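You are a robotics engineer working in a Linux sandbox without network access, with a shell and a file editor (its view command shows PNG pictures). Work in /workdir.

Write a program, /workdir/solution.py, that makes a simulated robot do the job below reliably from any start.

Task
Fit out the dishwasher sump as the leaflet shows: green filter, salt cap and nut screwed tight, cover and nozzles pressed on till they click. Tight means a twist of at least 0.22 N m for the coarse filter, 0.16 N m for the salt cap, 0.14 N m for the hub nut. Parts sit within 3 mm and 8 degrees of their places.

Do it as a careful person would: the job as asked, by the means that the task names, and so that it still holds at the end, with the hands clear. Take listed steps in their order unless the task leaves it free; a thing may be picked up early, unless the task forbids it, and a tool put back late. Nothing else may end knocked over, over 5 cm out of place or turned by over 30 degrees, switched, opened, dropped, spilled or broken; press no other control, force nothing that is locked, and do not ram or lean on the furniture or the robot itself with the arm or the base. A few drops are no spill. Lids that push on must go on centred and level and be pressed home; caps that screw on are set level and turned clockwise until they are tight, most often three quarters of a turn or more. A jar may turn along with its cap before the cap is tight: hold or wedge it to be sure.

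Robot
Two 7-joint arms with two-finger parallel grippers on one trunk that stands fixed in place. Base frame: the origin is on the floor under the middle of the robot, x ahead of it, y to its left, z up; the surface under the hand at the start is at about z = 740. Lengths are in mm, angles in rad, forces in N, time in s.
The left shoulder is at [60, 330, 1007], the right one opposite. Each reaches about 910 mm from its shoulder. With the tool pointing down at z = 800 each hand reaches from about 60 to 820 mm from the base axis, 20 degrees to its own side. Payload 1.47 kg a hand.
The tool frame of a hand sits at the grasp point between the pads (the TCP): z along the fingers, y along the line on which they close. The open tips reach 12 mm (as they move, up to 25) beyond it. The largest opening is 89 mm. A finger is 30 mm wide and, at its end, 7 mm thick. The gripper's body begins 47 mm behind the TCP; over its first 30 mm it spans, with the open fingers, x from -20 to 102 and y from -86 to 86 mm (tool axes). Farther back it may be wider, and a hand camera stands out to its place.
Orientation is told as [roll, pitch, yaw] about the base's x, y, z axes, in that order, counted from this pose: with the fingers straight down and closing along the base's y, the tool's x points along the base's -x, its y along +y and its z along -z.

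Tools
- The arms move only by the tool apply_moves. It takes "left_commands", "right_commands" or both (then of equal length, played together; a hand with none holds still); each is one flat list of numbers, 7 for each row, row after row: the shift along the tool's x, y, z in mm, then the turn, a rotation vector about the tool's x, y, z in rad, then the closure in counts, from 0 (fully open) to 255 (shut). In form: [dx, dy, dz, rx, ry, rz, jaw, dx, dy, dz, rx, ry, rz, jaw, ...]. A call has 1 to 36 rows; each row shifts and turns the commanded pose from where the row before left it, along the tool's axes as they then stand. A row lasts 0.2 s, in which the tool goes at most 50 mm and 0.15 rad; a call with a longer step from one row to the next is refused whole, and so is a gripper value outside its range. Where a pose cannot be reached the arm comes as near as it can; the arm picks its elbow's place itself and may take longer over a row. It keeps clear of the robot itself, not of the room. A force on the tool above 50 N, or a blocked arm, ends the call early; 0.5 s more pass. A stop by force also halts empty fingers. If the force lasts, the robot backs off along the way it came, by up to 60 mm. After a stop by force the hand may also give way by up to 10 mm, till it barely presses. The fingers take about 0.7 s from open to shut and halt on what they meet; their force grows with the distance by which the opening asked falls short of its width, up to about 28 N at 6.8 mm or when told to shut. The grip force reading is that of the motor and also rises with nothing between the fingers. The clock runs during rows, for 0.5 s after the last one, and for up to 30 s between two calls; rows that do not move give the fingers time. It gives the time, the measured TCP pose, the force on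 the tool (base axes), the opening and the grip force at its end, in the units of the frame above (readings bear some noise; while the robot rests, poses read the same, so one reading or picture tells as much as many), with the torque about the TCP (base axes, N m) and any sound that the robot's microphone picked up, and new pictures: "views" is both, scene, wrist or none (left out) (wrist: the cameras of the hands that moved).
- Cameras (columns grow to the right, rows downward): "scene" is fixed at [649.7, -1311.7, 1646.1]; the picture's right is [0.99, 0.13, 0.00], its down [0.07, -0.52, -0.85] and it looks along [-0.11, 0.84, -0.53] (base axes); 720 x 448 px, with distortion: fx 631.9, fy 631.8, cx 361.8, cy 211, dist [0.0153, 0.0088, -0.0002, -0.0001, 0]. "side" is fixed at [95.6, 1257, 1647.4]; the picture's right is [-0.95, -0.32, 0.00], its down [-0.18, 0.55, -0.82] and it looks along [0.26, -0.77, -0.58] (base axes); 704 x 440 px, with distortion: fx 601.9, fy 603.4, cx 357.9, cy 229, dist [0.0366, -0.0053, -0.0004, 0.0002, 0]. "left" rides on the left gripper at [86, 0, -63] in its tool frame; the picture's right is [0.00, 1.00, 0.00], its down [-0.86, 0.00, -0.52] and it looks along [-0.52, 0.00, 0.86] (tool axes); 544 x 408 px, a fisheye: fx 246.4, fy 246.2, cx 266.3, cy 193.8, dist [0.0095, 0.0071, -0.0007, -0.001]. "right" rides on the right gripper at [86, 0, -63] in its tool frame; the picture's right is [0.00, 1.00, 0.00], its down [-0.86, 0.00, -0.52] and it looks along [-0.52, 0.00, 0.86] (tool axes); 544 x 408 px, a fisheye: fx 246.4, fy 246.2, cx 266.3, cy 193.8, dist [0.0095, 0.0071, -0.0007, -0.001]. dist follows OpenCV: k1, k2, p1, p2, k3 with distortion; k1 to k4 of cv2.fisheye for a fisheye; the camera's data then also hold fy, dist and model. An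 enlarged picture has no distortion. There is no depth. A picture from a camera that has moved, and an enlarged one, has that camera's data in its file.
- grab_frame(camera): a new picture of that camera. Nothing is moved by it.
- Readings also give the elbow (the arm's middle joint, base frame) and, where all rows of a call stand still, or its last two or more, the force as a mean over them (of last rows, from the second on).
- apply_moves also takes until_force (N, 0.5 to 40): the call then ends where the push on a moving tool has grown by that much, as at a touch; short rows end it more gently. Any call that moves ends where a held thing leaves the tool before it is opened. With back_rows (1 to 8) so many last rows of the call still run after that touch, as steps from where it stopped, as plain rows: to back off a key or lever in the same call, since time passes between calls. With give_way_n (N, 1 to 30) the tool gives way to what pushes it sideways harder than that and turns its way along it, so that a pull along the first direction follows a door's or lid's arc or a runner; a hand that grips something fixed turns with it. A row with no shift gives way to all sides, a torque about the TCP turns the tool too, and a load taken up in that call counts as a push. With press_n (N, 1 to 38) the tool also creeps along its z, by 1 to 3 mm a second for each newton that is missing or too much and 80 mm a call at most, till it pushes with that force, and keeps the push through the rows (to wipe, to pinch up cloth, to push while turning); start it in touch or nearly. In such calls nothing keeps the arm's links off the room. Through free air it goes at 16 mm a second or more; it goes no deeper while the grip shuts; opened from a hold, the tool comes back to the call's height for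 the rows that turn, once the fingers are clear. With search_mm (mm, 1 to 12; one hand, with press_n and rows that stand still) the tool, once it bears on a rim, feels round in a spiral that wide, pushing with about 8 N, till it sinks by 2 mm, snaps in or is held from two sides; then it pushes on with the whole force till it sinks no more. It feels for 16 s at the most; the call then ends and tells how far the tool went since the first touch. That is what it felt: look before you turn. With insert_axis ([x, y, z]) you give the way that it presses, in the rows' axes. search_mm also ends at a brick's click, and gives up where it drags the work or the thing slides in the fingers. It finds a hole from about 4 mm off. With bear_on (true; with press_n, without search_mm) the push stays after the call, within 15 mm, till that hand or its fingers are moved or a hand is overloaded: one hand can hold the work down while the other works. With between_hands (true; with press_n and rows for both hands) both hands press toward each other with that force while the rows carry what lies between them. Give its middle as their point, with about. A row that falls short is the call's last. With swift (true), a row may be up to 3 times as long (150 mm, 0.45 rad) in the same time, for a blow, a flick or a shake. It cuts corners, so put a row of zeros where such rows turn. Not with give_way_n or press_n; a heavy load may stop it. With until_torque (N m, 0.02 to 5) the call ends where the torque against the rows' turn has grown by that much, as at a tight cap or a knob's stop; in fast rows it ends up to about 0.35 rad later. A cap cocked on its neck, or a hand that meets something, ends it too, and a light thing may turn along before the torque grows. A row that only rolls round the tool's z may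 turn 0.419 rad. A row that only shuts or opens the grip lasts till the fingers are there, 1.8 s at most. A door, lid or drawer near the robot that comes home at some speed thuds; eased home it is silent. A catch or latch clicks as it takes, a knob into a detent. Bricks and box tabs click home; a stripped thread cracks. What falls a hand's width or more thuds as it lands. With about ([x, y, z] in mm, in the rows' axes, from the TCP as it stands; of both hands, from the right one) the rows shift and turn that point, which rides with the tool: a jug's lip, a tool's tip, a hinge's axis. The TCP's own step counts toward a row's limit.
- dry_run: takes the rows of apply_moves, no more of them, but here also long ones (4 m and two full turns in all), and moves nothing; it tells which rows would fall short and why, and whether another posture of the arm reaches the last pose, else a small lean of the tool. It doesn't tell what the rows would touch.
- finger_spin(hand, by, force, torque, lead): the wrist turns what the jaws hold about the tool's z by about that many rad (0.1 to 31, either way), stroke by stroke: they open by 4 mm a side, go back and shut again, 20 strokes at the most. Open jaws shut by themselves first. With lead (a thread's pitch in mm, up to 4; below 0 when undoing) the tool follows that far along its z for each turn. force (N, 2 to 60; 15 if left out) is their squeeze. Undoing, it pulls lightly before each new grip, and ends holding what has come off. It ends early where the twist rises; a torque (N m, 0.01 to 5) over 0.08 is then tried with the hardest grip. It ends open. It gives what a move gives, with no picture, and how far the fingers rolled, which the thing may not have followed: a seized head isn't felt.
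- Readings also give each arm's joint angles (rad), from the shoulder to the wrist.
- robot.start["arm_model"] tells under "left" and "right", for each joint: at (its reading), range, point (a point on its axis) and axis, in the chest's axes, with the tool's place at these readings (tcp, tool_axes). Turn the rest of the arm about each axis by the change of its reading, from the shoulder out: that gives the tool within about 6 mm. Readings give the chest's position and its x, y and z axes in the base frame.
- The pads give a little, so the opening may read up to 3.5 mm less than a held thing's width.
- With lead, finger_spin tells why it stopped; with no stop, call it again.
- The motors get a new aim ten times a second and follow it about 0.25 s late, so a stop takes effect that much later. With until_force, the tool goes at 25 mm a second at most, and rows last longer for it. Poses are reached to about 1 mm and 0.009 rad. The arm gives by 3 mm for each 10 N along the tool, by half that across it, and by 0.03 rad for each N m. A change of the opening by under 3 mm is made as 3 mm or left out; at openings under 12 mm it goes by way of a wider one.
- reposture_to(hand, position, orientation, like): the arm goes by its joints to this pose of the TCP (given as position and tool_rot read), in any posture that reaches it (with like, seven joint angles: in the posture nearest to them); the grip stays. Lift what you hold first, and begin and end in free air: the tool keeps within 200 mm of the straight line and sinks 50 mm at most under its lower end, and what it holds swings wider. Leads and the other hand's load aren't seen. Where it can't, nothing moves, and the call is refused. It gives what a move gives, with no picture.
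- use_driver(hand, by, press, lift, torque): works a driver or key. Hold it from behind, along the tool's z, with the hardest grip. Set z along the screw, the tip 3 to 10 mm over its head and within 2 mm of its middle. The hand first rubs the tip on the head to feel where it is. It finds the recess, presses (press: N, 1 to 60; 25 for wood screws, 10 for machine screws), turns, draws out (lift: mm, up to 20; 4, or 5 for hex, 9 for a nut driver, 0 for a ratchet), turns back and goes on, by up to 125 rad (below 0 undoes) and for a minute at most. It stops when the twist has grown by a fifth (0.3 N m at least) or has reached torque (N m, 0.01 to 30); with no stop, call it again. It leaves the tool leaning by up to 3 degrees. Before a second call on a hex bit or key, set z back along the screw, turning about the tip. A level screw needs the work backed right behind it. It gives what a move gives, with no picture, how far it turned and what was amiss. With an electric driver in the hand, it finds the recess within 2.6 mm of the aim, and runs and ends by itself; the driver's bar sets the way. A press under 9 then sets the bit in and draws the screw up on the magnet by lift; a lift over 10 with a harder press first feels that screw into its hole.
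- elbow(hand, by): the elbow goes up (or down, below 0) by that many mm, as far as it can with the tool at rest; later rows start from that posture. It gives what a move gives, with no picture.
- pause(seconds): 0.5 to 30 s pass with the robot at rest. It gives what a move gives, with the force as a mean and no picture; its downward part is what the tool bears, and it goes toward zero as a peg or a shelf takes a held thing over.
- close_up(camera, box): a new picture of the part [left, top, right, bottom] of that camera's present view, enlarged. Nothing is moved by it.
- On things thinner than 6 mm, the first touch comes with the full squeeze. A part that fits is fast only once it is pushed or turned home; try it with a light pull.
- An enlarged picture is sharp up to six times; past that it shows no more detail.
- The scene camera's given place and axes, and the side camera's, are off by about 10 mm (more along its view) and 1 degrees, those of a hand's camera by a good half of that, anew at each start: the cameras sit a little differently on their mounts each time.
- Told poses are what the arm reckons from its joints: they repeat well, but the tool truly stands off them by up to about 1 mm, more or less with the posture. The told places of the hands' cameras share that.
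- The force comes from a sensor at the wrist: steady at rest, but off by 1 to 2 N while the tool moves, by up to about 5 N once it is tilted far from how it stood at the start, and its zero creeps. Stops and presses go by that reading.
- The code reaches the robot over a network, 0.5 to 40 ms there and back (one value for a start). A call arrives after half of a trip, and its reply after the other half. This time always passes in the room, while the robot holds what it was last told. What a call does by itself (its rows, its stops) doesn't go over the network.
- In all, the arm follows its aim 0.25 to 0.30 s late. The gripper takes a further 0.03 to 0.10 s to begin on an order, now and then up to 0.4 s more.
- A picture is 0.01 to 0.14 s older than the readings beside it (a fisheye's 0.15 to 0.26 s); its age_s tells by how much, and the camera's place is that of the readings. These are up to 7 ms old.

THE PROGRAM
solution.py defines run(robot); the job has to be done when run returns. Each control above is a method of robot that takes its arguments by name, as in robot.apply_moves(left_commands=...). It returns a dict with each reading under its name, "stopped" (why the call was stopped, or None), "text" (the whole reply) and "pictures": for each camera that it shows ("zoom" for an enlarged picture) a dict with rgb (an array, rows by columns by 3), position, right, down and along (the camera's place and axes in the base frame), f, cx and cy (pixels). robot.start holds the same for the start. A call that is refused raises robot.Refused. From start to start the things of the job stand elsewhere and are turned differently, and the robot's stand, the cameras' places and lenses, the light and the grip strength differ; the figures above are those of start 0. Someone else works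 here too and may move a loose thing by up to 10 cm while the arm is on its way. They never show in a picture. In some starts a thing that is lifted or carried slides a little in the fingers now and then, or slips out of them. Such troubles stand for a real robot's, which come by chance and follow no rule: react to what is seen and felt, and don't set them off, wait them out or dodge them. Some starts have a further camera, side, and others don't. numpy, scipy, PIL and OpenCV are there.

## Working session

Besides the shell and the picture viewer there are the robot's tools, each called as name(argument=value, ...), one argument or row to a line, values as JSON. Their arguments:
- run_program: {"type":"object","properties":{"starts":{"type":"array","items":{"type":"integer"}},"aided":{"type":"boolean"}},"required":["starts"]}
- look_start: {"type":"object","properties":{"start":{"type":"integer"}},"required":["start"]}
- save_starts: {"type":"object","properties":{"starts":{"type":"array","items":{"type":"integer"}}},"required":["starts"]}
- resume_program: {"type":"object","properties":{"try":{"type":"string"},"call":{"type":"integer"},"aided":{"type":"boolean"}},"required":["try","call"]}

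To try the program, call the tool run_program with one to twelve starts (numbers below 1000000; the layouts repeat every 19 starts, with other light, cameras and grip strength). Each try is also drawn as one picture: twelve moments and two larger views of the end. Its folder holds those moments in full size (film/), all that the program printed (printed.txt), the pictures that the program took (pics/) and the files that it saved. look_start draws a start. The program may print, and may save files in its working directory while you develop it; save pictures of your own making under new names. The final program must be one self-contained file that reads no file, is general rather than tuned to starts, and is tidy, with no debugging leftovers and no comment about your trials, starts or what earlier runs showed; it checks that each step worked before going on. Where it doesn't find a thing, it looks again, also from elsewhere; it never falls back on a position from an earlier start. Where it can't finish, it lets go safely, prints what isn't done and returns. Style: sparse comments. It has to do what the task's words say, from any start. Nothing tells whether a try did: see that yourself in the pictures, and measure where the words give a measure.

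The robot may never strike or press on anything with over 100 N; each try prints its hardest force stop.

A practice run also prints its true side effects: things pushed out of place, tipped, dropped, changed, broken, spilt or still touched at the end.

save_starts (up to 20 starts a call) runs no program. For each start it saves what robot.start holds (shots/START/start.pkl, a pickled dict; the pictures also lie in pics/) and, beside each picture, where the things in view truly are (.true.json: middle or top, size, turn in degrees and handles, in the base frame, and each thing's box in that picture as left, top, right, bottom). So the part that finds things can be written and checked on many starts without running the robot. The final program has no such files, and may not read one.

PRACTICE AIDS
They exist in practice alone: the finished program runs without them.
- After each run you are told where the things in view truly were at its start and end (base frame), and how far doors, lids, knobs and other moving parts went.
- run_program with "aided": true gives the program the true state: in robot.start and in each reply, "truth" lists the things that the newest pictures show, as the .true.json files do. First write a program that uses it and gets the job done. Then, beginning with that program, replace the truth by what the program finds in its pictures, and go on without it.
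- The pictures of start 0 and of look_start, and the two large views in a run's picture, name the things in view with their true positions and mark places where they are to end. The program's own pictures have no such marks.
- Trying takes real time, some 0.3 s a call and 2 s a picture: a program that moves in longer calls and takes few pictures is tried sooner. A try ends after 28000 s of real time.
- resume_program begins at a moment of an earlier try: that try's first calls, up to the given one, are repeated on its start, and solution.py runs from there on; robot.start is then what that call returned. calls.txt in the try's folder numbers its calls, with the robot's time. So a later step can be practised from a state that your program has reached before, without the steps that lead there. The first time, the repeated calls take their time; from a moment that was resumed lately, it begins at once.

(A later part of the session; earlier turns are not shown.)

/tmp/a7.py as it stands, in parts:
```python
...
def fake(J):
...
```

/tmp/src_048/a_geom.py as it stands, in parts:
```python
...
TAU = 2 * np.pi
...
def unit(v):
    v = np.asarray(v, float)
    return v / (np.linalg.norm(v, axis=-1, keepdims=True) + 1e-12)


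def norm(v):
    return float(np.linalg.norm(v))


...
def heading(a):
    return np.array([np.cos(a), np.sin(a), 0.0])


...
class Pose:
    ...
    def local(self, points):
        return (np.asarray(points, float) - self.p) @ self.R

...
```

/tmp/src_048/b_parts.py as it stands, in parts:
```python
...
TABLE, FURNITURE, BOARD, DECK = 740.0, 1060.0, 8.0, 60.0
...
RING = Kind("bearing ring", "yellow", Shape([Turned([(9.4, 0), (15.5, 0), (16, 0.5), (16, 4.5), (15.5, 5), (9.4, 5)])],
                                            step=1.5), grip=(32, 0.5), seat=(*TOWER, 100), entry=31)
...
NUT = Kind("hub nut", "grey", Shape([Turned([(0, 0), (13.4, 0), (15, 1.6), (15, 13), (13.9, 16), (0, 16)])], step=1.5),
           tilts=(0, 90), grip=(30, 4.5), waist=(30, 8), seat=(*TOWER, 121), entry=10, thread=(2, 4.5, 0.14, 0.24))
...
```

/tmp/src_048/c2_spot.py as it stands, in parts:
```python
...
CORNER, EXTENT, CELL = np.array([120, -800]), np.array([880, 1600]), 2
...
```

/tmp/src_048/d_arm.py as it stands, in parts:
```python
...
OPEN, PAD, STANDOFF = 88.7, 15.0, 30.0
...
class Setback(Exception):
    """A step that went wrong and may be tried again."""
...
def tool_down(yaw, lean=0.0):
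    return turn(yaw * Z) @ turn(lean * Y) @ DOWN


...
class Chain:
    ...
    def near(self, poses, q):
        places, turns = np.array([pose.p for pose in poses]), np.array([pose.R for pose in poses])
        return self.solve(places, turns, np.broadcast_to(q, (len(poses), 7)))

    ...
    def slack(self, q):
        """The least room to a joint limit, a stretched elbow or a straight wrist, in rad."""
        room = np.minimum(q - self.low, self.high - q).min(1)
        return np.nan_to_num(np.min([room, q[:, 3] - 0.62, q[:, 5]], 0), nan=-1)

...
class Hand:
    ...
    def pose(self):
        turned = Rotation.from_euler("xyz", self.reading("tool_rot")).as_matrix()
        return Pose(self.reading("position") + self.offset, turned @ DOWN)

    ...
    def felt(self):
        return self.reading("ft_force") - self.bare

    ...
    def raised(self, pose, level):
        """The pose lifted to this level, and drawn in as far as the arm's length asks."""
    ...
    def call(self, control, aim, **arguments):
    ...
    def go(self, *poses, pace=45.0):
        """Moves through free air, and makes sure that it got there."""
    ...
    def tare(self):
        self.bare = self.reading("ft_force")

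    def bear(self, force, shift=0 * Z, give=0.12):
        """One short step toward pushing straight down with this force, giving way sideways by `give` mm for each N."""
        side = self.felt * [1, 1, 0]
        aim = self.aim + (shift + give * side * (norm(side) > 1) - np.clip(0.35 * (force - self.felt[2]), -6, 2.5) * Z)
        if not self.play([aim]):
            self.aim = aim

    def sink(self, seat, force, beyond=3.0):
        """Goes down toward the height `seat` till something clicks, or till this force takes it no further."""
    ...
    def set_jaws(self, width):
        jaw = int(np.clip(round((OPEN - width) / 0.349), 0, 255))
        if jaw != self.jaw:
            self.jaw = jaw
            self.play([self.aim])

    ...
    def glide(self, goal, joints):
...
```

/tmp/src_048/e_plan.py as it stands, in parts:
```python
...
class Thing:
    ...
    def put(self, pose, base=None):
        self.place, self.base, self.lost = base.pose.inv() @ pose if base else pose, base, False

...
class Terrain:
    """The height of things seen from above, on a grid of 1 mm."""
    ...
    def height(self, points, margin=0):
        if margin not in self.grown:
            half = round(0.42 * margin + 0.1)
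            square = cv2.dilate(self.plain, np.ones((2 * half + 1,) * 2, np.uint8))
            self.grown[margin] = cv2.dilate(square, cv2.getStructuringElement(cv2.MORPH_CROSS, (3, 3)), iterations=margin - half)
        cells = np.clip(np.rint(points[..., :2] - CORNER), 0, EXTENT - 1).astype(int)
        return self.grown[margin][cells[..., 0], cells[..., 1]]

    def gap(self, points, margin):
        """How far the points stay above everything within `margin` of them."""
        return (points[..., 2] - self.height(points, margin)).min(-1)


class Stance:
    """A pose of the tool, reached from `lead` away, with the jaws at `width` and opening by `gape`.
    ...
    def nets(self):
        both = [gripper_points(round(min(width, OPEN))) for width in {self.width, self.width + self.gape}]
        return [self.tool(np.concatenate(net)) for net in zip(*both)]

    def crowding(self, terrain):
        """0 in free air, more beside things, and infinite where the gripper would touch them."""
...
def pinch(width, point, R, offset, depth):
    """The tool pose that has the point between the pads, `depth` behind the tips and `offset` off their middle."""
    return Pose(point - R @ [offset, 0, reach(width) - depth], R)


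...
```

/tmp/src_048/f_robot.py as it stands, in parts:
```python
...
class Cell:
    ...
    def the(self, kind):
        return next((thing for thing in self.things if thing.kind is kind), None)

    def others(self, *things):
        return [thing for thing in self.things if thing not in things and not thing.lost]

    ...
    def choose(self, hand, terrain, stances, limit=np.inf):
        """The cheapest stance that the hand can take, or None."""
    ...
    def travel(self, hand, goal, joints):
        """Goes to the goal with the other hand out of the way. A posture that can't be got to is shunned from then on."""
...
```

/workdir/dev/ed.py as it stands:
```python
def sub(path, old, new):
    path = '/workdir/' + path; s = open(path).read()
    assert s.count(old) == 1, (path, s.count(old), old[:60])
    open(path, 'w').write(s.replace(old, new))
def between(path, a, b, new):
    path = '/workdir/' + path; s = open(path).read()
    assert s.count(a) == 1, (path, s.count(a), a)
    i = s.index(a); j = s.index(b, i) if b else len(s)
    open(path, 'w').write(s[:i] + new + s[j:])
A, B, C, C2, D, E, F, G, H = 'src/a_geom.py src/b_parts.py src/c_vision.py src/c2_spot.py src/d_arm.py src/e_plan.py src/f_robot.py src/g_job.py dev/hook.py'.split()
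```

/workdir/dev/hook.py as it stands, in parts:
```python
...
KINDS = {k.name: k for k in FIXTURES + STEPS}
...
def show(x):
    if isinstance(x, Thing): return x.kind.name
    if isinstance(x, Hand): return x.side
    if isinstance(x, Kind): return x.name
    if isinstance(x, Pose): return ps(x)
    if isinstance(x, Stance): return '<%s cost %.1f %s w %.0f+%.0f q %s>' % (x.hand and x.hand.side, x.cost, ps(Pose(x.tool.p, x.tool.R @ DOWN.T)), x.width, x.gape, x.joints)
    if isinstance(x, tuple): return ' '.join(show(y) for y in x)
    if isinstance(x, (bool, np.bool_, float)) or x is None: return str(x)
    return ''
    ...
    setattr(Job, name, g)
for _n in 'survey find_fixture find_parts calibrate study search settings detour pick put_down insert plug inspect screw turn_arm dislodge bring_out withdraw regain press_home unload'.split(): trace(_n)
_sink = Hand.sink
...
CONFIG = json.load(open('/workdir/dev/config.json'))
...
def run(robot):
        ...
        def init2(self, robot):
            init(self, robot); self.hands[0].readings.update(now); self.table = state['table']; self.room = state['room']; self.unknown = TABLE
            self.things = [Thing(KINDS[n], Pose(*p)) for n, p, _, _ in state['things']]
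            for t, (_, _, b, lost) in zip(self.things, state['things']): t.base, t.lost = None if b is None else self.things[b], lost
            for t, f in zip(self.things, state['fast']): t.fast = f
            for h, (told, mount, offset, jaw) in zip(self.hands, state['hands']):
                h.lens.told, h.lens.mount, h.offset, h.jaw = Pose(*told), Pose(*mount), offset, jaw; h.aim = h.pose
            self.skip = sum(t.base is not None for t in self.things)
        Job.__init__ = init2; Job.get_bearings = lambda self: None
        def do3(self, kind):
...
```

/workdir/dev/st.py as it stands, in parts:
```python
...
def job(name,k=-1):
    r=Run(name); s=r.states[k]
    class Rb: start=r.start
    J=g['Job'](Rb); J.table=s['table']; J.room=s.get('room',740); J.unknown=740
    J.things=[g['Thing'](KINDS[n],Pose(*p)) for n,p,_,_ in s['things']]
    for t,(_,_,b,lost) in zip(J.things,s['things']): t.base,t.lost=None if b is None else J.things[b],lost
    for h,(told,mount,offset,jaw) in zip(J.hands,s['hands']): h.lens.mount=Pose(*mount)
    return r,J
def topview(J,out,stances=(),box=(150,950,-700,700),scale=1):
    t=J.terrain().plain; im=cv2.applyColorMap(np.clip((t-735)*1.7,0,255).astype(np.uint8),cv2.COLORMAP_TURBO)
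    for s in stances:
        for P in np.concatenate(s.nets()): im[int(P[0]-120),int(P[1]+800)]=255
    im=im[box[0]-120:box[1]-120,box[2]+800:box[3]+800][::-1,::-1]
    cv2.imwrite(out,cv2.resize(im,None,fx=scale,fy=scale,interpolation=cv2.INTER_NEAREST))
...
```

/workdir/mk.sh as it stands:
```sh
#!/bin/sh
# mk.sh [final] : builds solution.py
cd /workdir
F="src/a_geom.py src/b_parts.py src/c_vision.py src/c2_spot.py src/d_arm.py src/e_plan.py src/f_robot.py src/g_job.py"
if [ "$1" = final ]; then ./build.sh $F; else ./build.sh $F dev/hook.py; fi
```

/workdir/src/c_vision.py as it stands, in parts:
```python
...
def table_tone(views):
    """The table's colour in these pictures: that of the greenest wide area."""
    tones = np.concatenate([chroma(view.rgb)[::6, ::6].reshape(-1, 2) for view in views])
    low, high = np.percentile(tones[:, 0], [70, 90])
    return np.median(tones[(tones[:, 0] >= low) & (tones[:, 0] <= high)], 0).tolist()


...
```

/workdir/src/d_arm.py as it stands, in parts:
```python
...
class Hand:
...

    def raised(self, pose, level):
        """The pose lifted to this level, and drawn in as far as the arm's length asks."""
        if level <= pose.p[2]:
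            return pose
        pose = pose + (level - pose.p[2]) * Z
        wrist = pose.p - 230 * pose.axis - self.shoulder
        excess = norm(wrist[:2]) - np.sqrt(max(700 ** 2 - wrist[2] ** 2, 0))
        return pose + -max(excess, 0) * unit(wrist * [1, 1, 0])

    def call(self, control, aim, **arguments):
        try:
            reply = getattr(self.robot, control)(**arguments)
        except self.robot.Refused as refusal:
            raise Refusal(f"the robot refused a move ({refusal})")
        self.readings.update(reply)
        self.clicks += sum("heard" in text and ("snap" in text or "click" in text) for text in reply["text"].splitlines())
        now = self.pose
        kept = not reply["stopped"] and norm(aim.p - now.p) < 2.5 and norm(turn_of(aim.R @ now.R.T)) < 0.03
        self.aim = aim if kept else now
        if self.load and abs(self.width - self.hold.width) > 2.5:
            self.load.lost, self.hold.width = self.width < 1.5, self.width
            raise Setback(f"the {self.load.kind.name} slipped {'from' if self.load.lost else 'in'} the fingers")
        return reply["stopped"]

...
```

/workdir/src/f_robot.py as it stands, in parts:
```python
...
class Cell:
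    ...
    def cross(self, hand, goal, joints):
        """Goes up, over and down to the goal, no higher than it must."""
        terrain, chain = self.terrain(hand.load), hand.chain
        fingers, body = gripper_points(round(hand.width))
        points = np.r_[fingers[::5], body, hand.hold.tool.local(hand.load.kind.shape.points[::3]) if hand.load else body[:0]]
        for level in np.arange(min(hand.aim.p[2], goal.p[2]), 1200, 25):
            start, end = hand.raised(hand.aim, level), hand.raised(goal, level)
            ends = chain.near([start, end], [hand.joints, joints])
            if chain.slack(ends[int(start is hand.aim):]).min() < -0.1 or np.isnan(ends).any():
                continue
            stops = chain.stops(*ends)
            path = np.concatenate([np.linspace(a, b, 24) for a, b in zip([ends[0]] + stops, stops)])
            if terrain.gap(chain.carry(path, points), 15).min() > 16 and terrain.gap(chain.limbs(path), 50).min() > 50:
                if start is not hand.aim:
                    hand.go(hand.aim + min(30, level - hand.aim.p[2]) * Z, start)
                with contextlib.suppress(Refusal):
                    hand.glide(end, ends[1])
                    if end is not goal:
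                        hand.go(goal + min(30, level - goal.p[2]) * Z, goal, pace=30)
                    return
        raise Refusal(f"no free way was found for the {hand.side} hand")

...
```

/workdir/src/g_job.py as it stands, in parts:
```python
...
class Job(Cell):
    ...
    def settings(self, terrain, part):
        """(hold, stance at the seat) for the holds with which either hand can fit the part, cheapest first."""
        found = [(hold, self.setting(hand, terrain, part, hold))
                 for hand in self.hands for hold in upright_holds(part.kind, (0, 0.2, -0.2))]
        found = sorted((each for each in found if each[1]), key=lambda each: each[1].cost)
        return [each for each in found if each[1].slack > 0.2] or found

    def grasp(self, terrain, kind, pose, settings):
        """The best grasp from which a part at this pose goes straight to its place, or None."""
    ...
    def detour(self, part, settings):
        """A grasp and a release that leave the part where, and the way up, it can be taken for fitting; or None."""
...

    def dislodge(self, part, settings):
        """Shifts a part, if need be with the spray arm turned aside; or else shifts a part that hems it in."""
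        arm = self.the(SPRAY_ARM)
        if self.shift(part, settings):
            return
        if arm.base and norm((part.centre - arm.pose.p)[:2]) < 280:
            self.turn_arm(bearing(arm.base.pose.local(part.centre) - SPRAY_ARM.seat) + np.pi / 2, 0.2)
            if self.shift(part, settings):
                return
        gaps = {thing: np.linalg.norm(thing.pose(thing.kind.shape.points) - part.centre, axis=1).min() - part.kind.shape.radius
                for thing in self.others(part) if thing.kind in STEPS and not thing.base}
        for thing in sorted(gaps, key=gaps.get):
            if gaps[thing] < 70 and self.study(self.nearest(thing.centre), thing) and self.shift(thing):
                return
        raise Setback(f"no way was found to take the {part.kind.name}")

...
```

```bash
cd /workdir; cat > /tmp/e3.py <<'E'
from ed import *
between(D,'    def raised(self','    def call(self','''    def raised(self, pose, joints, level):
        """The pose lifted toward this level as far as the joints allow, and drawn in if need be: (pose, posture)."""
        poses = [pose]
        for z in np.arange(level, pose.p[2], -25)[::-1]:
            lifted = pose + (z - pose.p[2]) * Z
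            wrist = lifted.p - 230 * pose.axis - self.shoulder
            excess = norm(wrist[:2]) - np.sqrt(max(700 ** 2 - wrist[2] ** 2, 0))
            poses.append(lifted + -max(excess, 0) * unit(wrist * [1, 1, 0]))
        postures = self.chain.near(poses, joints)
        top = np.argmin(np.r_[self.chain.slack(postures[1:]) > -0.1, False])
        return poses[top], postures[top] if top else joints

''')
between(F,'            start, end = hand.raised(hand.aim','            if terrain.gap(chain.carry','''            (start, first), (end, last) = hand.raised(hand.aim, hand.joints, level), hand.raised(goal, joints, level)
            stops = chain.stops(first, last)
            path = np.concatenate([np.linspace(a, b, 24) for a, b in zip([first] + stops, stops)])
''')
sub(F,'min(30, level - hand.aim.p[2])','min(30, start.p[2] - hand.aim.p[2])')
sub(F,'min(30, level - goal.p[2])','min(30, end.p[2] - goal.p[2])')
sub(F,'hand.glide(end, ends[1])','hand.glide(end, last)')
sub(G,'''    def dislodge(self, part, settings):
        """Shifts a part, if need be with the spray arm turned aside; or else shifts a part that hems it in."""
''','''    def drag(self, part):
        """Draws a part into the open with the shut fingertips pressed on its top. False if they can't get there."""
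        terrain, points = self.terrain(part), part.pose(part.kind.shape.points)
        floor, tops = points[:, 2].min(), points[points[:, 2] > points[:, 2].max() - 0.6]

        def hemmed(way):
            passed = terrain.height(points + np.linspace(0.2, 1, 5)[:, None, None] * way) - floor
            if passed[-1].max() > 3 or ((passed > 3) & (passed < DECK - 10)).any():
                return np.inf
            return sum(np.clip(terrain.height(points + way, margin) - floor, 0, DECK).mean() for margin in (5, 15, 50)) + norm(way) / 10

        ways = sorted((r * heading(k * TAU / 16) for r in (20, 35, 60, 90) for k in range(16)), key=hemmed)
        for way, hand in itertools.product([way for way in ways[:8] if hemmed(way) < hemmed(0 * Z)], self.hands):
            stance = self.choose(hand, terrain, [
                Stance(pinch(0, top, tool_down(yaw, lean), -PAD * np.sign(lean), 0), 0, 0, 2 * abs(lean), way)
                for top in tops[::len(tops) // 12 + 1] for yaw in np.arange(12) * TAU / 12 for lean in (0, 0.3, -0.3, 0.6, -0.6)])
            if stance:
                break
        else:
            return False
        hand.set_jaws(0)
        self.travel(hand, stance.tool + STANDOFF * Z, stance.joints)
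        hand.go(stance.tool + 5 * Z, pace=10)
        hand.tare()
        hand.sink(stance.tool.p[2], 3)
        start, steps = hand.pose.p, int(norm(way) / 4)
        for _ in range(steps):
            if norm(hand.felt[:2]) < 10 and hand.pose.p[2] > start[2] - 3:
                hand.bear(4, way / steps, 0)
        part.put(part.pose + (hand.pose.p - start) * [1, 1, 0])
        hand.go(hand.aim + STANDOFF * Z, pace=10)
        return True

    def dislodge(self, part, settings):
        """Shifts a part, if need be with the spray arm turned aside; or shifts a part that hems it in; or drags it out."""
''')
sub(G,'''        raise Setback(f"no way was found to take the''','''        if not self.drag(part):
            raise Setback(f"no way was found to take the''')
sub(H,"dislodge bring_out","dislodge drag bring_out")
sub(H,"            self.skip = sum(","            for n, p in CONFIG.get('put', {}).items(): self.the(KINDS[n]).put(Pose(p))\n            self.skip = sum(")
E
./py /tmp/e3.py; grep -n "raised" src/*.py | cut -c1-150
cat > /tmp/a9.py <<'E'
exec(open('/tmp/a7.py').read().split('tot=')[0])
np.set_printoptions(precision=2,suppress=True,linewidth=200)
class Stop(Exception): pass
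def test(J,part):
    setq=fake(J); t=time.time()
    def tr(hand,goal,q):
        f=sys._getframe(1).f_locals; print('  ',hand.side,'way',f['way'],'tool',f['stance'].tool.p,'axis',f['stance'].tool.axis,'x',f['stance'].tool.R[:,0],'cost %.1f'%f['stance'].cost)
        part.put(part.pose+f['way']); raise Stop
    J.travel=tr
    for k in range(3):
        st=J.settings(J.terrain(part),part); gr=J.grasp(J.terrain(part),part.kind,part.pose,st); d=gr or J.detour(part,st)
        print(part.kind.name,part.pose.p,'grasp',bool(gr),'detour',bool(d),'%.0f s'%(time.time()-t))
        if d: break
        try: print(J.drag(part)); break
        except Stop: pass
r,J=job('050_start110',-1); p=J.the(RING); p.put(Pose([576.5,-11.2,740.3])); test(J,p)
r,J=job('048_start64',-1); p=J.the(NUT); p.put(Pose([744,118,740])); test(J,p)
E
./py /tmp/a9.py;  ./py /tmp/a7.py 050_start108 050_start109
```

```text
src/d_arm.py:219:    def raised(self, pose, joints, level):
src/f_robot.py:69:            (start, first), (end, last) = hand.raised(hand.aim, hand.joints, level), hand.raised(goal, joints, level)
bearing ring [576.5 -11.2 740.3] grasp False detour False 2 s
False
hub nut [744. 118. 740.] grasp False detour False 4 s
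   left way [ 0. 90.  0.] tool [731.38 123.84 780.  ] axis [ 0.  0. -1.] x [-0.5  -0.87  0.  ] cost 1.6
hub nut [744. 208. 740.] grasp True detour True 8 s
Counter({'cross': 50, 'ok': 16, 'refused': 1})
```

```bash
cd /workdir; cat > /tmp/a10.py <<'E'
exec(open('/tmp/a9.py').read().split("r,J=job(")[0])
r,J=job('050_start110',-1); part=J.the(RING); part.put(Pose([576.5,-11.2,740.3]))
topview(J,'/tmp/t.png',box=(450,700,-150,100),scale=3)
terrain, points = J.terrain(part), part.pose(part.kind.shape.points)
print(terrain.height(np.c_[np.full(24,576),np.arange(-80,15,4),np.zeros(24)]))
floor, tops = points[:, 2].min(), points[points[:, 2] > points[:, 2].max() - 0.6]
def hemmed(way):
    passed = terrain.height(points + np.linspace(0.2, 1, 5)[:, None, None] * way) - floor
    if passed[-1].max() > 3 or ((passed > 3) & (passed < DECK - 10)).any():
        return np.inf
    return sum(np.clip(terrain.height(points + way, margin) - floor, 0, DECK).mean() for margin in (5, 15, 50)) + norm(way) / 10
ways = sorted((r * heading(k * TAU / 16) for r in (20, 35, 60, 90) for k in range(16)), key=hemmed)
for w in ways[:8]:
    S=[Stance(pinch(0, top, tool_down(yaw, lean), -PAD * np.sign(lean), 0), 0, 0, 2 * abs(lean), w) for top in tops[::len(tops) // 12 + 1] for yaw in np.arange(12) * TAU / 12 for lean in (0, 0.3, -0.3, 0.6, -0.6)]
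    print(w,hemmed(w),sum(s.crowding(terrain)<np.inf for s in S))
print(tops[::len(tops) // 12 + 1])
for lean in (0.3,-0.3):
    s=Stance(pinch(0,np.zeros(3),tool_down(0,lean),-PAD*np.sign(lean),0),0); print(lean,s.nets()[0][:,2].min())
E
./py /tmp/a10.py
```

```text
[748.   748.   748.   740.   740.   740.   740.   740.   740.   740.   740.   740.   740.   740.   740.   740.   740.   800.1  800.1  800.1  800.1  818.82 818.82 818.82]
[-42.43 -42.43   0.  ] 60.83783669864436 0
[ 83.15 -34.44   0.  ] 65.37581729664525 0
[ -0. -35.   0.] 65.5914201085708 0
[ 55.43 -22.96   0.  ] 65.84179601332724 0
[83.15 34.44  0.  ] 68.90651582605699 0
[-83.15 -34.44   0.  ] 70.19128087660849 0
[-13.39 -32.34   0.  ] 71.8718540326287 0
[ 13.39 -32.34   0.  ] 71.99934678021602 0
[[592.5  -11.2  744.8 ]
 [579.11   4.59 744.8 ]
 [561.35  -6.04 744.8 ]
 [568.94 -25.3  744.8 ]
 [589.17 -20.96 744.8 ]
 [587.46  -0.24 745.3 ]
 [566.67   0.78 745.3 ]
 [563.61 -19.81 745.3 ]
 [583.81 -24.87 745.3 ]
 [584.01  -5.55 745.3 ]
 [567.13 -10.44 745.3 ]
 [583.01 -17.98 745.3 ]]
0.3 0.0
-0.3 0.0
```

```bash
cd /workdir; cat > /tmp/e4.py <<'E'
from ed import *
between(G,'        ways = sorted((r * heading','            if stance:\n                break','''        ways = sorted((r * heading(k * TAU / 16) for r in (20, 35, 60, 90) for k in range(16)), key=hemmed)
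        touches = [(0, 0), (0, 12), (0, -12)] + [(lean, -PAD * np.sign(lean)) for lean in (0.3, -0.3, 0.6, -0.6)]
        for way, hand in itertools.product([way for way in ways[:8] if hemmed(way) < hemmed(0 * Z)], self.hands):
            stance = self.choose(hand, terrain, [
                Stance(pinch(0, top, tool_down(yaw, lean), offset, 0), 0, 0, 2 * abs(lean) + abs(offset) / 20, way)
                for top in tops[::len(tops) // 12 + 1] for yaw in np.arange(16) * TAU / 16 for lean, offset in touches])
''')
E
./py /tmp/e4.py; ./py /tmp/a9.py; ./mk.sh; echo '{"resume":["050_start110",657],"put":{"bearing ring":[576.5,-11.2,740.3]},"steps":8}' > dev/config.json
```

```text
bearing ring [576.5 -11.2 740.3] grasp False detour False 2 s
False
hub nut [744. 118. 740.] grasp False detour False 4 s
   left way [ 0. 90.  0.] tool [743.25 131.88 780.  ] axis [ 0.  0. -1.] x [-0.71  0.71  0.  ] cost 1.5
hub nut [744. 208. 740.] grasp True detour True 11 s
2058 solution.py
```

```bash
cd /workdir; cat > /tmp/a10.py <<'E'
exec(open('/tmp/a9.py').read().split("r,J=job(")[0])
r,J=job('050_start110',-1); part=J.the(RING); part.put(Pose([576.5,-11.2,740.3])); fake(J)
terrain=J.terrain(part); top=np.array([568.94,-25.3,744.8])
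for yaw in (np.pi/2,-np.pi/2):
  for lean,off in ((0,12),(0,-12),(0.15,12),(-0.15,-12),(0.15,-12),(-0.15,12),(0.3,-15),(-0.3,15)):
    s=Stance(pinch(0,top,tool_down(yaw,lean),off,0),0,0,0,np.array([0,-35.,0])); f,b=s.nets()
    k=np.argmin(b[:,2]-terrain.height(b,5))
    print('%.1f'%yaw,lean,off,s.tool.R[:,0],'fing %.1f %.1f body %.1f %.1f'%(terrain.gap(f,1),terrain.gap(f+s.lead,1),terrain.gap(b,5),terrain.gap(b+s.lead,5)),s.tool.local(b[k]),b[k])
E
./py /tmp/a10.py
```

```text
1.6 0 12 [-0. -1.  0.] fing -74.0 4.8 body -32.0 28.0 [-15.   3. -18.] [565.94   1.7  786.8 ]
1.6 0 -12 [-0. -1.  0.] fing 4.8 -3.2 body 12.7 38.8 [-22.   -33.73 -44.  ] [602.67 -15.3  812.8 ]
1.6 0.15 12 [-0.   -0.99  0.15] fing -78.1 0.8 body -36.5 6.9 [-15.   3. -18.] [565.94   7.67 782.29]
1.6 -0.15 -12 [-0.   -0.99 -0.15] fing 0.8 -7.2 body 27.9 31.6 [112.  -9. -45.] [ 577.94 -158.22  794.49]
1.6 0.15 -12 [-0.   -0.99  0.15] fing -10.3 -1.6 body -14.2 19.8 [-15.   3. -18.] [565.94 -16.06 785.88]
1.6 -0.15 12 [-0.   -0.99 -0.15] fing -70.0 4.4 body -27.2 31.4 [-15.  -3. -18.] [571.94  -4.88 790.36]
1.6 0.3 -15 [-0.   -0.96  0.3 ] fing -22.2 0.0 body -15.2 10.4 [-15.   3. -18.] [565.94 -12.89 784.92]
1.6 -0.3 15 [-0.   -0.96 -0.3 ] fing -66.0 4.8 body -8.5 16.7 [ -7.5   3.  -18. ] [565.94 -16.22 791.57]
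-1.6 0 12 [-0.  1.  0.] fing 4.8 -3.2 body -5.0 -5.0 [ 70. -18. -45.] [550.94  32.7  813.8 ]
-1.6 0 -12 [-0.  1.  0.] fing -74.0 4.8 body -57.3 -5.0 [112.   9. -45.] [577.94  98.7  813.8 ]
-1.6 0.15 12 [-0.    0.99  0.15] fing 0.8 -7.2 body 2.9 5.3 [ 70. -18. -45.] [550.94  21.74 821.69]
-1.6 -0.15 -12 [-0.    0.99 -0.15] fing -78.1 0.8 body -76.6 -21.8 [112.   0. -45.] [568.94 107.62 794.49]
-1.6 0.15 -12 [-0.    0.99  0.15] fing -70.0 4.4 body -27.2 6.5 [ 15.   3. -18.] [571.94  -4.88 790.36]
-1.6 -0.15 12 [-0.    0.99 -0.15] fing -10.3 -1.6 body -17.0 -20.7 [ 86.8  -9.  -45. ] [559.94  58.97 801.85]
-1.6 0.3 -15 [-0.    0.96  0.3 ] fing -66.0 4.8 body -8.5 17.0 [  7.5   3.  -18. ] [571.94 -16.22 791.57]
-1.6 -0.3 15 [-0.    0.96 -0.3 ] fing -22.2 0.0 body -54.0 -36.8 [112.     9.   -81.67] [577.94  98.59 817.08]
```

```bash
cd /workdir; cat > /tmp/e5.py <<'E'
from ed import *
between(G,'        def hemmed(way):','            if stance:\n                break','''        def hemmed(way):
            passed = terrain.height(points + np.linspace(0.2, 1, 5)[:, None, None] * way) - floor
            if passed[-1].max() > 3 or ((passed > 3) & (passed < DECK - 10)).any():
                return np.inf
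            heights = [terrain.height(points + way, margin) - floor for margin in (5, 15, 50)] + 3 * [passed]
            return sum(np.clip(each, 0, DECK).mean() for each in heights) + norm(way) / 10

        tips = [(0, 0), (0, 12), (0, -12)] + [(lean, -PAD * np.sign(lean)) for lean in (0.3, -0.3, 0.6, -0.6)]
        touches = [Stance(pinch(0, top, tool_down(yaw, lean), offset, 0), 0, 0, 2 * abs(lean) + abs(offset) / 20)
                   for top in tops[::len(tops) // 12 + 1] for yaw in np.arange(16) * TAU / 16 for lean, offset in tips]
        touches = [touch for touch in touches if touch.crowding(terrain) < np.inf]
        ways = [r * heading(k * TAU / 16) for r in (15, 25, 40, 60, 90) for k in range(16)]
        ways = sorted((way for way in ways if hemmed(way) < hemmed(0 * Z)),
                      key=lambda way: hemmed(way) + 20 * self.daring * self.dice.random())
        for way, hand in itertools.product(ways[:20], self.hands):
            stance = self.choose(hand, terrain, [Stance(touch.tool, 0, 0, touch.cost, way) for touch in touches])
''')
E
./py /tmp/e5.py; ./py /tmp/a9.py; ./mk.sh
```

```text
bearing ring [576.5 -11.2 740.3] grasp False detour False 2 s
   left way [60.  0.  0.] tool [568.94 -37.3  768.8 ] axis [ 0.  0. -1.] x [-0. -1.  0.] cost 1.9
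bearing ring [636.5 -11.2 740.3] grasp True detour True 3 s
hub nut [744. 118. 740.] grasp False detour False 4 s
   left way [ 0. 90.  0.] tool [743.25 131.88 780.  ] axis [ 0.  0. -1.] x [-0.71  0.71  0.  ] cost 1.5
hub nut [744. 208. 740.] grasp True detour True 10 s
2062 solution.py
```

```bash
cd /workdir; cat > /tmp/e6.py <<'E'
from ed import *
between(G,'            if passed[-1].max() > 3 or','        tips = [','''            if ((passed > 3) & (passed < DECK - 10)).any():
                return np.inf
            beside = sum(np.clip(terrain.height(points + way, margin) - floor, 0, DECK).mean() for margin in (5, 15, 50))
            return beside + norm(way) * (1 + np.clip(passed, 0, DECK).mean()) / 8

''')
sub(G,'(15, 25, 40, 60, 90)','(12, 20, 30, 45, 65, 90)')
E
./py /tmp/e6.py; ./py /tmp/a9.py; ./mk.sh; cat dev/config.json
```

```text
bearing ring [576.5 -11.2 740.3] grasp False detour False 2 s
   left way [ -0. -12.   0.] tool [568.94 -37.3  768.8 ] axis [ 0.  0. -1.] x [-0. -1.  0.] cost 1.9
bearing ring [576.5 -23.2 740.3] grasp False detour False 3 s
   left way [ -0. -20.   0.] tool [568.94 -44.54 772.16] axis [-0.   -0.3  -0.96] x [-0.   -0.96  0.3 ] cost 2.7
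bearing ring [576.5 -43.2 740.3] grasp True detour True 5 s
hub nut [744. 118. 740.] grasp False detour False 4 s
   left way [ 0. 90.  0.] tool [743.25 131.88 780.  ] axis [ 0.  0. -1.] x [-0.71  0.71  0.  ] cost 1.5
hub nut [744. 208. 740.] grasp True detour True 9 s
2062 solution.py
{"resume":["050_start110",657],"put":{"bearing ring":[576.5,-11.2,740.3]},"steps":8}
```

```bash
cd /workdir; cat > /tmp/e7.py <<'E'
from ed import *
between(G,'\n        def hemmed(way):','                return np.inf','''        ground = Terrain(self.others(part), TABLE * ndimage.binary_erosion(self.table, iterations=10).repeat(CELL, 0).repeat(CELL, 1))

        def hemmed(way):
            passed = ground.height(points + np.linspace(0.2, 1, 5)[:, None, None] * way) - floor
            if ((passed > 3) & (passed < DECK - 10)).any() or np.median(passed, axis=1).min() < -10:
''')
E
./py /tmp/e7.py; ./py /tmp/a9.py; ./mk.sh; sed -n '/def drag/,/def dislodge/p' src/g_job.py
```

```text
bearing ring [576.5 -11.2 740.3] grasp False detour False 2 s
   left way [ -0. -12.   0.] tool [568.94 -37.3  768.8 ] axis [ 0.  0. -1.] x [-0. -1.  0.] cost 1.9
bearing ring [576.5 -23.2 740.3] grasp False detour False 3 s
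   left way [ -0. -20.   0.] tool [568.94 -44.54 772.16] axis [-0.   -0.3  -0.96] x [-0.   -0.96  0.3 ] cost 2.7
bearing ring [576.5 -43.2 740.3] grasp True detour True 5 s
hub nut [744. 118. 740.] grasp False detour False 4 s
   left way [ 0. 90.  0.] tool [743.25 131.88 780.  ] axis [ 0.  0. -1.] x [-0.71  0.71  0.  ] cost 1.5
hub nut [744. 208. 740.] grasp True detour True 9 s
2063 solution.py
    def drag(self, part):
        """Draws a part into the open with the shut fingertips pressed on its top. False if they can't get there."""
        terrain, points = self.terrain(part), part.pose(part.kind.shape.points)
        floor, tops = points[:, 2].min(), points[points[:, 2] > points[:, 2].max() - 0.6]
        ground = Terrain(self.others(part), TABLE * ndimage.binary_erosion(self.table, iterations=10).repeat(CELL, 0).repeat(CELL, 1))

        def hemmed(way):
            passed = ground.height(points + np.linspace(0.2, 1, 5)[:, None, None] * way) - floor
            if ((passed > 3) & (passed < DECK - 10)).any() or np.median(passed, axis=1).min() < -10:
                return np.inf
            beside = sum(np.clip(terrain.height(points + way, margin) - floor, 0, DECK).mean() for margin in (5, 15, 50))
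            return beside + norm(way) * (1 + np.clip(passed, 0, DECK).mean()) / 8

        tips = [(0, 0), (0, 12), (0, -12)] + [(lean, -PAD * np.sign(lean)) for lean in (0.3, -0.3, 0.6, -0.6)]
        touches = [Stance(pinch(0, top, tool_down(yaw, lean), offset, 0), 0, 0, 2 * abs(lean) + abs(offset) / 20)
                   for top in tops[::len(tops) // 12 + 1] for yaw in np.arange(16) * TAU / 16 for lean, offset in tips]
        touches = [touch for touch in touches if touch.crowding(terrain) < np.inf]
        ways = [r * heading(k * TAU / 16) for r in (12, 20, 30, 45, 65, 90) for k in range(16)]
        ways = sorted((way for way in ways if hemmed(way) < hemmed(0 * Z)),
                      key=lambda way: hemmed(way) + 20 * self.daring * self.dice.random())
        for way, hand in itertools.product(ways[:20], self.hands):
            stance = self.choose(hand, terrain, [Stance(touch.tool, 0, 0, touch.cost, way) for touch in touches])
            if stance:
                break
        else:
            return False
        hand.set_jaws(0)
        self.travel(hand, stance.tool + STANDOFF * Z, stance.joints)
        hand.go(stance.tool + 5 * Z, pace=10)
        hand.tare()
        hand.sink(stance.tool.p[2], 3)
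        start, steps = hand.pose.p, int(norm(way) / 4)
        for _ in range(steps):
            if norm(hand.felt[:2]) < 10 and hand.pose.p[2] > start[2] - 3:
                hand.bear(4, way / steps, 0)
        part.put(part.pose + (hand.pose.p - start) * [1, 1, 0])
        hand.go(hand.aim + STANDOFF * Z, pace=10)
        return True

    def dislodge(self, part, settings):
```

resume_program(
  try="050_start110",
  call=709,
)

```text
start 110: the program ran to its end; ended at 2130 s after 870 calls; force stops 0; side effects: none; picture: runs/051_start110/film.png
truly, at the start (base frame, mm): dishwasher sump middle [515.0, 110.0, 805.0], turned -90.0 degrees; pump impeller middle [718.0, 425.0, 750.0], turned 128.0 degrees; check valve middle [647.0, 166.0, 754.0], turned 161.0 degrees; sieve plate middle [520.0, 566.0, 756.0], turned -88.0 degrees; fine filter middle [316.0, 547.0, 774.0], turned 86.0 degrees; bearing ring middle [507.0, -197.0, 757.0], turned -88.0 degrees; spare spray arm middle [563.0, -365.0, 754.0], turned -137.0 degrees; pump cover middle [469.0, 310.0, 760.0], turned -81.0 degrees; coarse filter middle [478.0, 419.0, 778.0], turned -89.0 degrees; salt cap middle [564.0, 370.0, 757.0], turned 92.0 degrees; hub nut middle [335.0, -73.0, 753.0], turned 88.0 degrees; orange nozzle middle [558.0, -108.0, 757.0], turned -9.0 degrees; teal nozzle middle [512.0, -130.0, 757.0], turned -132.0 degrees; teal nozzle middle [365.0, 79.0, 749.0], turned -162.0 degrees; teal nozzle middle [327.0, -234.0, 749.0], turned -43.0 degrees; teal nozzle middle [387.0, 116.0, 749.0], turned 72.0 degrees
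truly, at the end (base frame, mm): dishwasher sump middle [515.0, 110.0, 805.0], turned -90.0 degrees; pump impeller middle [472.0, 75.0, 810.0], turned 91.0 degrees; check valve middle [472.0, 19.0, 804.0], turned 141.0 degrees; sieve plate middle [503.0, 165.0, 809.0], turned -90.0 degrees; fine filter middle [502.0, 165.0, 784.0], turned 6.0 degrees; bearing ring middle [575.0, 109.0, 842.0], turned -126.0 degrees; spare spray arm middle [575.0, 109.0, 853.0], turned -89.0 degrees; pump cover middle [472.0, 74.0, 813.0], turned -106.0 degrees; coarse filter middle [502.0, 165.0, 804.0], turned -92.0 degrees; salt cap middle [569.0, 28.0, 809.0], turned 89.0 degrees; hub nut middle [575.0, 110.0, 870.0], turned -113.0 degrees; orange nozzle middle [573.0, 244.0, 863.0], turned 105.0 degrees; teal nozzle middle [574.0, 164.0, 863.0], turned 144.0 degrees; teal nozzle middle [576.0, 55.0, 863.0], turned -174.0 degrees; teal nozzle middle [577.0, 15.0, 863.0], turned -179.0 degrees; teal nozzle middle [574.0, 204.0, 863.0], turned 147.0 degrees
solution.py:347: RuntimeWarning: invalid value encountered in cast
  return {name: (255 * odd / total + 0.5).astype(np.uint8) for name, odd in odds.items()}
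Setback: the bearing ring was not found.
The hub nut is tight at 0.27 N m.
Gave up: dev stop. Not done: orange nozzle.
```

```bash
cd /workdir; awk '/> drag/{p=1} p' runs/051_start110/log.txt | grep -v "repos" | head -44 | cut -c1-150; cat > /tmp/e8.py <<'E'
from ed import *
sub(H,"h.aim = h.pose\n","h.aim = h.pose\n                h.lens.table = table_tone([type('V', (), dict(rgb=cv2.imread('/workdir/runs/%s/v%03d.jpg' % (CONFIG['resume'][0], n))[:, :, ::-1])) for n, m in enumerate(old['views'][:18]) if m['side'] == h.side])\n")
E
./py /tmp/e8.py; ./mk.sh; grep "===== hub" runs/048_start64/log.txt; echo '{"resume":["048_start64",0],"steps":1}' > dev/config.json; C=$(grep "===== hub" runs/048_start64/log.txt | awk '{print $1}'); echo "{\"resume\":[\"048_start64\",$C],\"steps\":1}" > dev/config.json; cat dev/config.json
```

```text
 793 1147.1 > drag bearing ring
 794 1150.1       . l apply 1  [ 250.1  520.  1059.6] F [-0.2  0.  -0.1] Tz 0.01 w 0.0 
 799 1162.2       . l apply 2  [578.3 -38.1 799. ] F [ 0.1  0.1 -0.1] Tz 0.01 w 0.0 
 800 1163.6       . l apply 3  [578.6 -38.3 774.3] F [ 0.1  0.1 -0.3] Tz 0.01 w 0.0 
 801 1164.3       . l apply 1  [578.4 -38.3 772.7] F [ 0.   0.  -0.1] Tz 0.01 w 0.0 
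 802 1165.1       . l apply 1  [578.4 -38.3 770.8] F [ 0.2  0.1 -0.1] Tz 0.01 w 0.0 
 803 1166.7       . l apply 1  [578.6 -38.4 769.6] F [-0.4  0.7  2.5] Tz 0.02 w 0.0 
 804 1167.5       . l apply 1  [578.8 -38.5 769.6] F [-1.  1.  4.] Tz 0.02 w 0.0 
 804 1167.5     sink 3 N: at +0.6 felt [-1.1  0.9  4.3] 
 805 1168.3       . l apply 1  [579.  -42.6 769.5] F [0.2 1.  3.4] Tz 0.01 w 0.0 
 806 1169.1       . l apply 1  [579.  -45.8 769.3] F [-0.1  1.3  3.7] Tz 0.02 w 0.0 
 807 1169.9       . l apply 1  [579.1 -49.7 769.4] F [0.  1.6 4. ] Tz 0.01 w 0.0 
 808 1171.2       . l apply 3  [578.7 -50.5 797.3] F [ 0.  -0.1  0.1] Tz 0.0 w 0.0 
 808 1171.2 < drag True cpu 0.6
 808 1171.2 > study right bearing ring
 809 1172.6       . l apply 2  [578.1 -50.8 847.7] F [0.1 0.1 0. ] Tz 0.01 w 0.0 
 814 1185.5       . r apply 2  [574.1 -35.4 806.9] F [-0.9 -0.3 -1. ] Tz -0.01 w 88.8 
 817 1187.9       . r apply 2  [574.8 -35.2 832.6] F [-0.8  0.  -0.7] Tz -0.01 w 88.8 
 820 1191.6     fit#37 study bearing ring v [36, 37] score 1.04 [575.96 -23.03 740.45] tilt 0.9>-19 yaw 13.0 moved [-0.76 -0.53  0.09] [-0.02 -0.16 -0
 820 1191.6 < study True cpu 1.1
 820 1191.6 > settings  bearing ring
 820 1191.6 < settings  cpu 0.9
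 820 1191.6 > dislodge bearing ring 
 820 1191.6 > detour bearing ring 
 820 1191.6 > drag bearing ring
 825 1204.3       . l apply 2  [576.5 -45.4 802.7] F [-0.2  0.3  0.4] Tz 0.03 w 0.0 
 826 1205.5       . l apply 3  [576.5 -45.6 777.5] F [-0.3  0.1  0.3] Tz 0.03 w 0.0 
 827 1206.3       . l apply 1  [576.4 -45.6 775.3] F [-0.4  0.   0.2] Tz 0.04 w 0.0 
 828 1207.1       . l apply 1  [576.5 -45.6 773.4] F [-0.2  0.2  0.1] Tz 0.03 w 0.0 
 829 1207.9       . l apply 1  [576.7 -45.7 772.9] F [0.  0.3 1.1] Tz 0.01 w 0.0 
 830 1208.6       . l apply 1  [576.8 -45.8 772.6] F [-0.8  0.4  3.2] Tz 0.02 w 0.0 
 831 1210.2       . l apply 1  [576.7 -46.1 769.6] F [0.  0.1 0.1] Tz 0.01 w 0.0 
 832 1211.0       . l apply 1  [576.4 -46.1 768.3] F [0.1 0.3 0.2] Tz 0.01 w 0.0 
 832 1211.0     sink 3 N: at -4.2 felt [ 0.4  0.2 -0.1] 
 833 1211.8       . l apply 1  [579.9 -48.7 767.6] F [-1.1  1.1  2.6] Tz 0.03 w 0.0 
 834 1212.6       . l apply 1  [581.9 -50.6 767.9] F [-4.4  4.1  4.5] Tz -0.05 w 0.0 
 835 1213.4       . l apply 1  [585.4 -53.4 768.4] F [-5.1  5.6  6.8] Tz -0.04 w 0.0 
 836 1214.2       . l apply 1  [588.6 -56.9 769.1] F [-4.1  4.4  5. ] Tz -0.01 w 0.0 
 837 1214.9       . l apply 1  [592.2 -60.9 769.3] F [-0.3  2.1  3.5] Tz 0.02 w 0.0 
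 838 1215.7       . l apply 1  [594.6 -62.7 769.6] F [-4.2  5.2  6. ] Tz -0.03 w 0.0 
 839 1216.5       . l apply 1  [598.4 -66.9 769.8] F [-1.3  3.3  4.6] Tz 0.01 w 0.0 
 840 1217.7       . l apply 3  [597.6 -67.  797.7] F [-0.4  0.2  0.1] Tz 0.02 w 0.0 
 840 1217.7 < drag True cpu 0.6
 840 1217.7 > study right bearing ring
2064 solution.py
 744  992.4 ===== hub nut cpu 131
{"resume":["048_start64",744],"steps":1}
```

```bash
cd /workdir; cat > /tmp/e9.py <<'E'
from ed import *
sub(G,'''        ground = Terrain(self.others(part), TABLE *''','''        tops += 3 * unit(tops.mean(0) - tops)
        ground = Terrain(self.others(part), TABLE *''')
sub(G,'''        start, steps = hand.pose.p, int(norm(way) / 4)
''','''        steps = int(norm(way) / 4)
''')
sub(G,'hand.pose.p[2] > start[2] - 3:','hand.pose.p[2] > stance.tool.p[2] - 3:')
sub(G,'(hand.pose.p - start) * [1, 1, 0])','(hand.pose.p - stance.tool.p) * [1, 1, 0])')
E
./py /tmp/e9.py; ./py /tmp/a9.py; ./mk.sh
```

```text
bearing ring [576.5 -11.2 740.3] grasp False detour False 2 s
   left way [  7.65 -18.48   0.  ] tool [570.35 -34.66 768.86] axis [ 0.  0. -1.] x [-0. -1.  0.] cost 1.9
bearing ring [584.15 -29.68 740.3 ] grasp True detour True 3 s
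hub nut [744. 118. 740.] grasp False detour False 4 s
   left way [ 0. 90.  0.] tool [743.41 128.88 780.  ] axis [ 0.  0. -1.] x [-0.71  0.71  0.  ] cost 1.6
hub nut [744. 208. 740.] grasp True detour True 10 s
2065 solution.py
```

resume_program(
  try="048_start64",
  call=744,
)

```text
start 64: the program ran to its end; ended at 1341 s after 196 calls; force stops 0; side effects: none; picture: runs/052_start64/film.png
truly, at the start (base frame, mm): dishwasher sump middle [606.0, 50.0, 805.0], turned 91.0 degrees; pump impeller middle [595.0, 298.0, 758.0], turned -17.0 degrees; check valve middle [664.0, 231.0, 754.0], turned 5.0 degrees; sieve plate middle [705.0, 449.0, 764.0], turned 76.0 degrees; fine filter middle [539.0, 539.0, 778.0], turned -95.0 degrees; bearing ring middle [610.0, -255.0, 757.0], turned -90.0 degrees; spare spray arm middle [671.0, -345.0, 756.0], turned -6.0 degrees; pump cover middle [440.0, 449.0, 758.0], turned -34.0 degrees; coarse filter middle [587.0, 404.0, 778.0], turned -96.0 degrees; salt cap middle [520.0, 336.0, 757.0], turned 83.0 degrees; hub nut middle [744.0, 118.0, 748.0], turned -84.0 degrees; orange nozzle middle [571.0, -439.0, 749.0], turned 123.0 degrees; teal nozzle middle [607.0, -151.0, 757.0], turned 148.0 degrees; teal nozzle middle [744.0, -109.0, 749.0], turned -14.0 degrees; teal nozzle middle [522.0, -413.0, 749.0], turned 103.0 degrees; teal nozzle middle [403.0, -272.0, 749.0], turned -180.0 degrees
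truly, at the end (base frame, mm): dishwasher sump middle [606.0, 50.0, 805.0], turned 91.0 degrees; pump impeller middle [648.0, 87.0, 810.0], turned -39.0 degrees; check valve middle [647.0, 143.0, 804.0], turned -4.0 degrees; sieve plate middle [620.0, -4.0, 809.0], turned 91.0 degrees; fine filter middle [620.0, -4.0, 784.0], turned -173.0 degrees; bearing ring middle [545.0, 49.0, 842.0], turned -58.0 degrees; spare spray arm middle [546.0, 49.0, 853.0], turned -71.0 degrees; pump cover middle [648.0, 87.0, 813.0], turned -94.0 degrees; coarse filter middle [620.0, -4.0, 804.0], turned -89.0 degrees; salt cap middle [550.0, 131.0, 809.0], turned -99.0 degrees; hub nut middle [546.0, 49.0, 870.0], turned 79.0 degrees; orange nozzle middle [571.0, -439.0, 749.0], turned 123.0 degrees; teal nozzle middle [639.0, -462.0, 749.0], turned -120.0 degrees; teal nozzle middle [460.0, -80.0, 749.0], turned -103.0 degrees; teal nozzle middle [522.0, -413.0, 749.0], turned 103.0 degrees; teal nozzle middle [403.0, -272.0, 749.0], turned -180.0 degrees
The hub nut is tight at 0.24 N m.
Gave up: dev stop. Not done: teal nozzle, teal nozzle, teal nozzle, teal nozzle, orange nozzle, orange nozzle.
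```

```bash
cd /workdir; echo '{}' > dev/config.json
```

```text
(no output)
```

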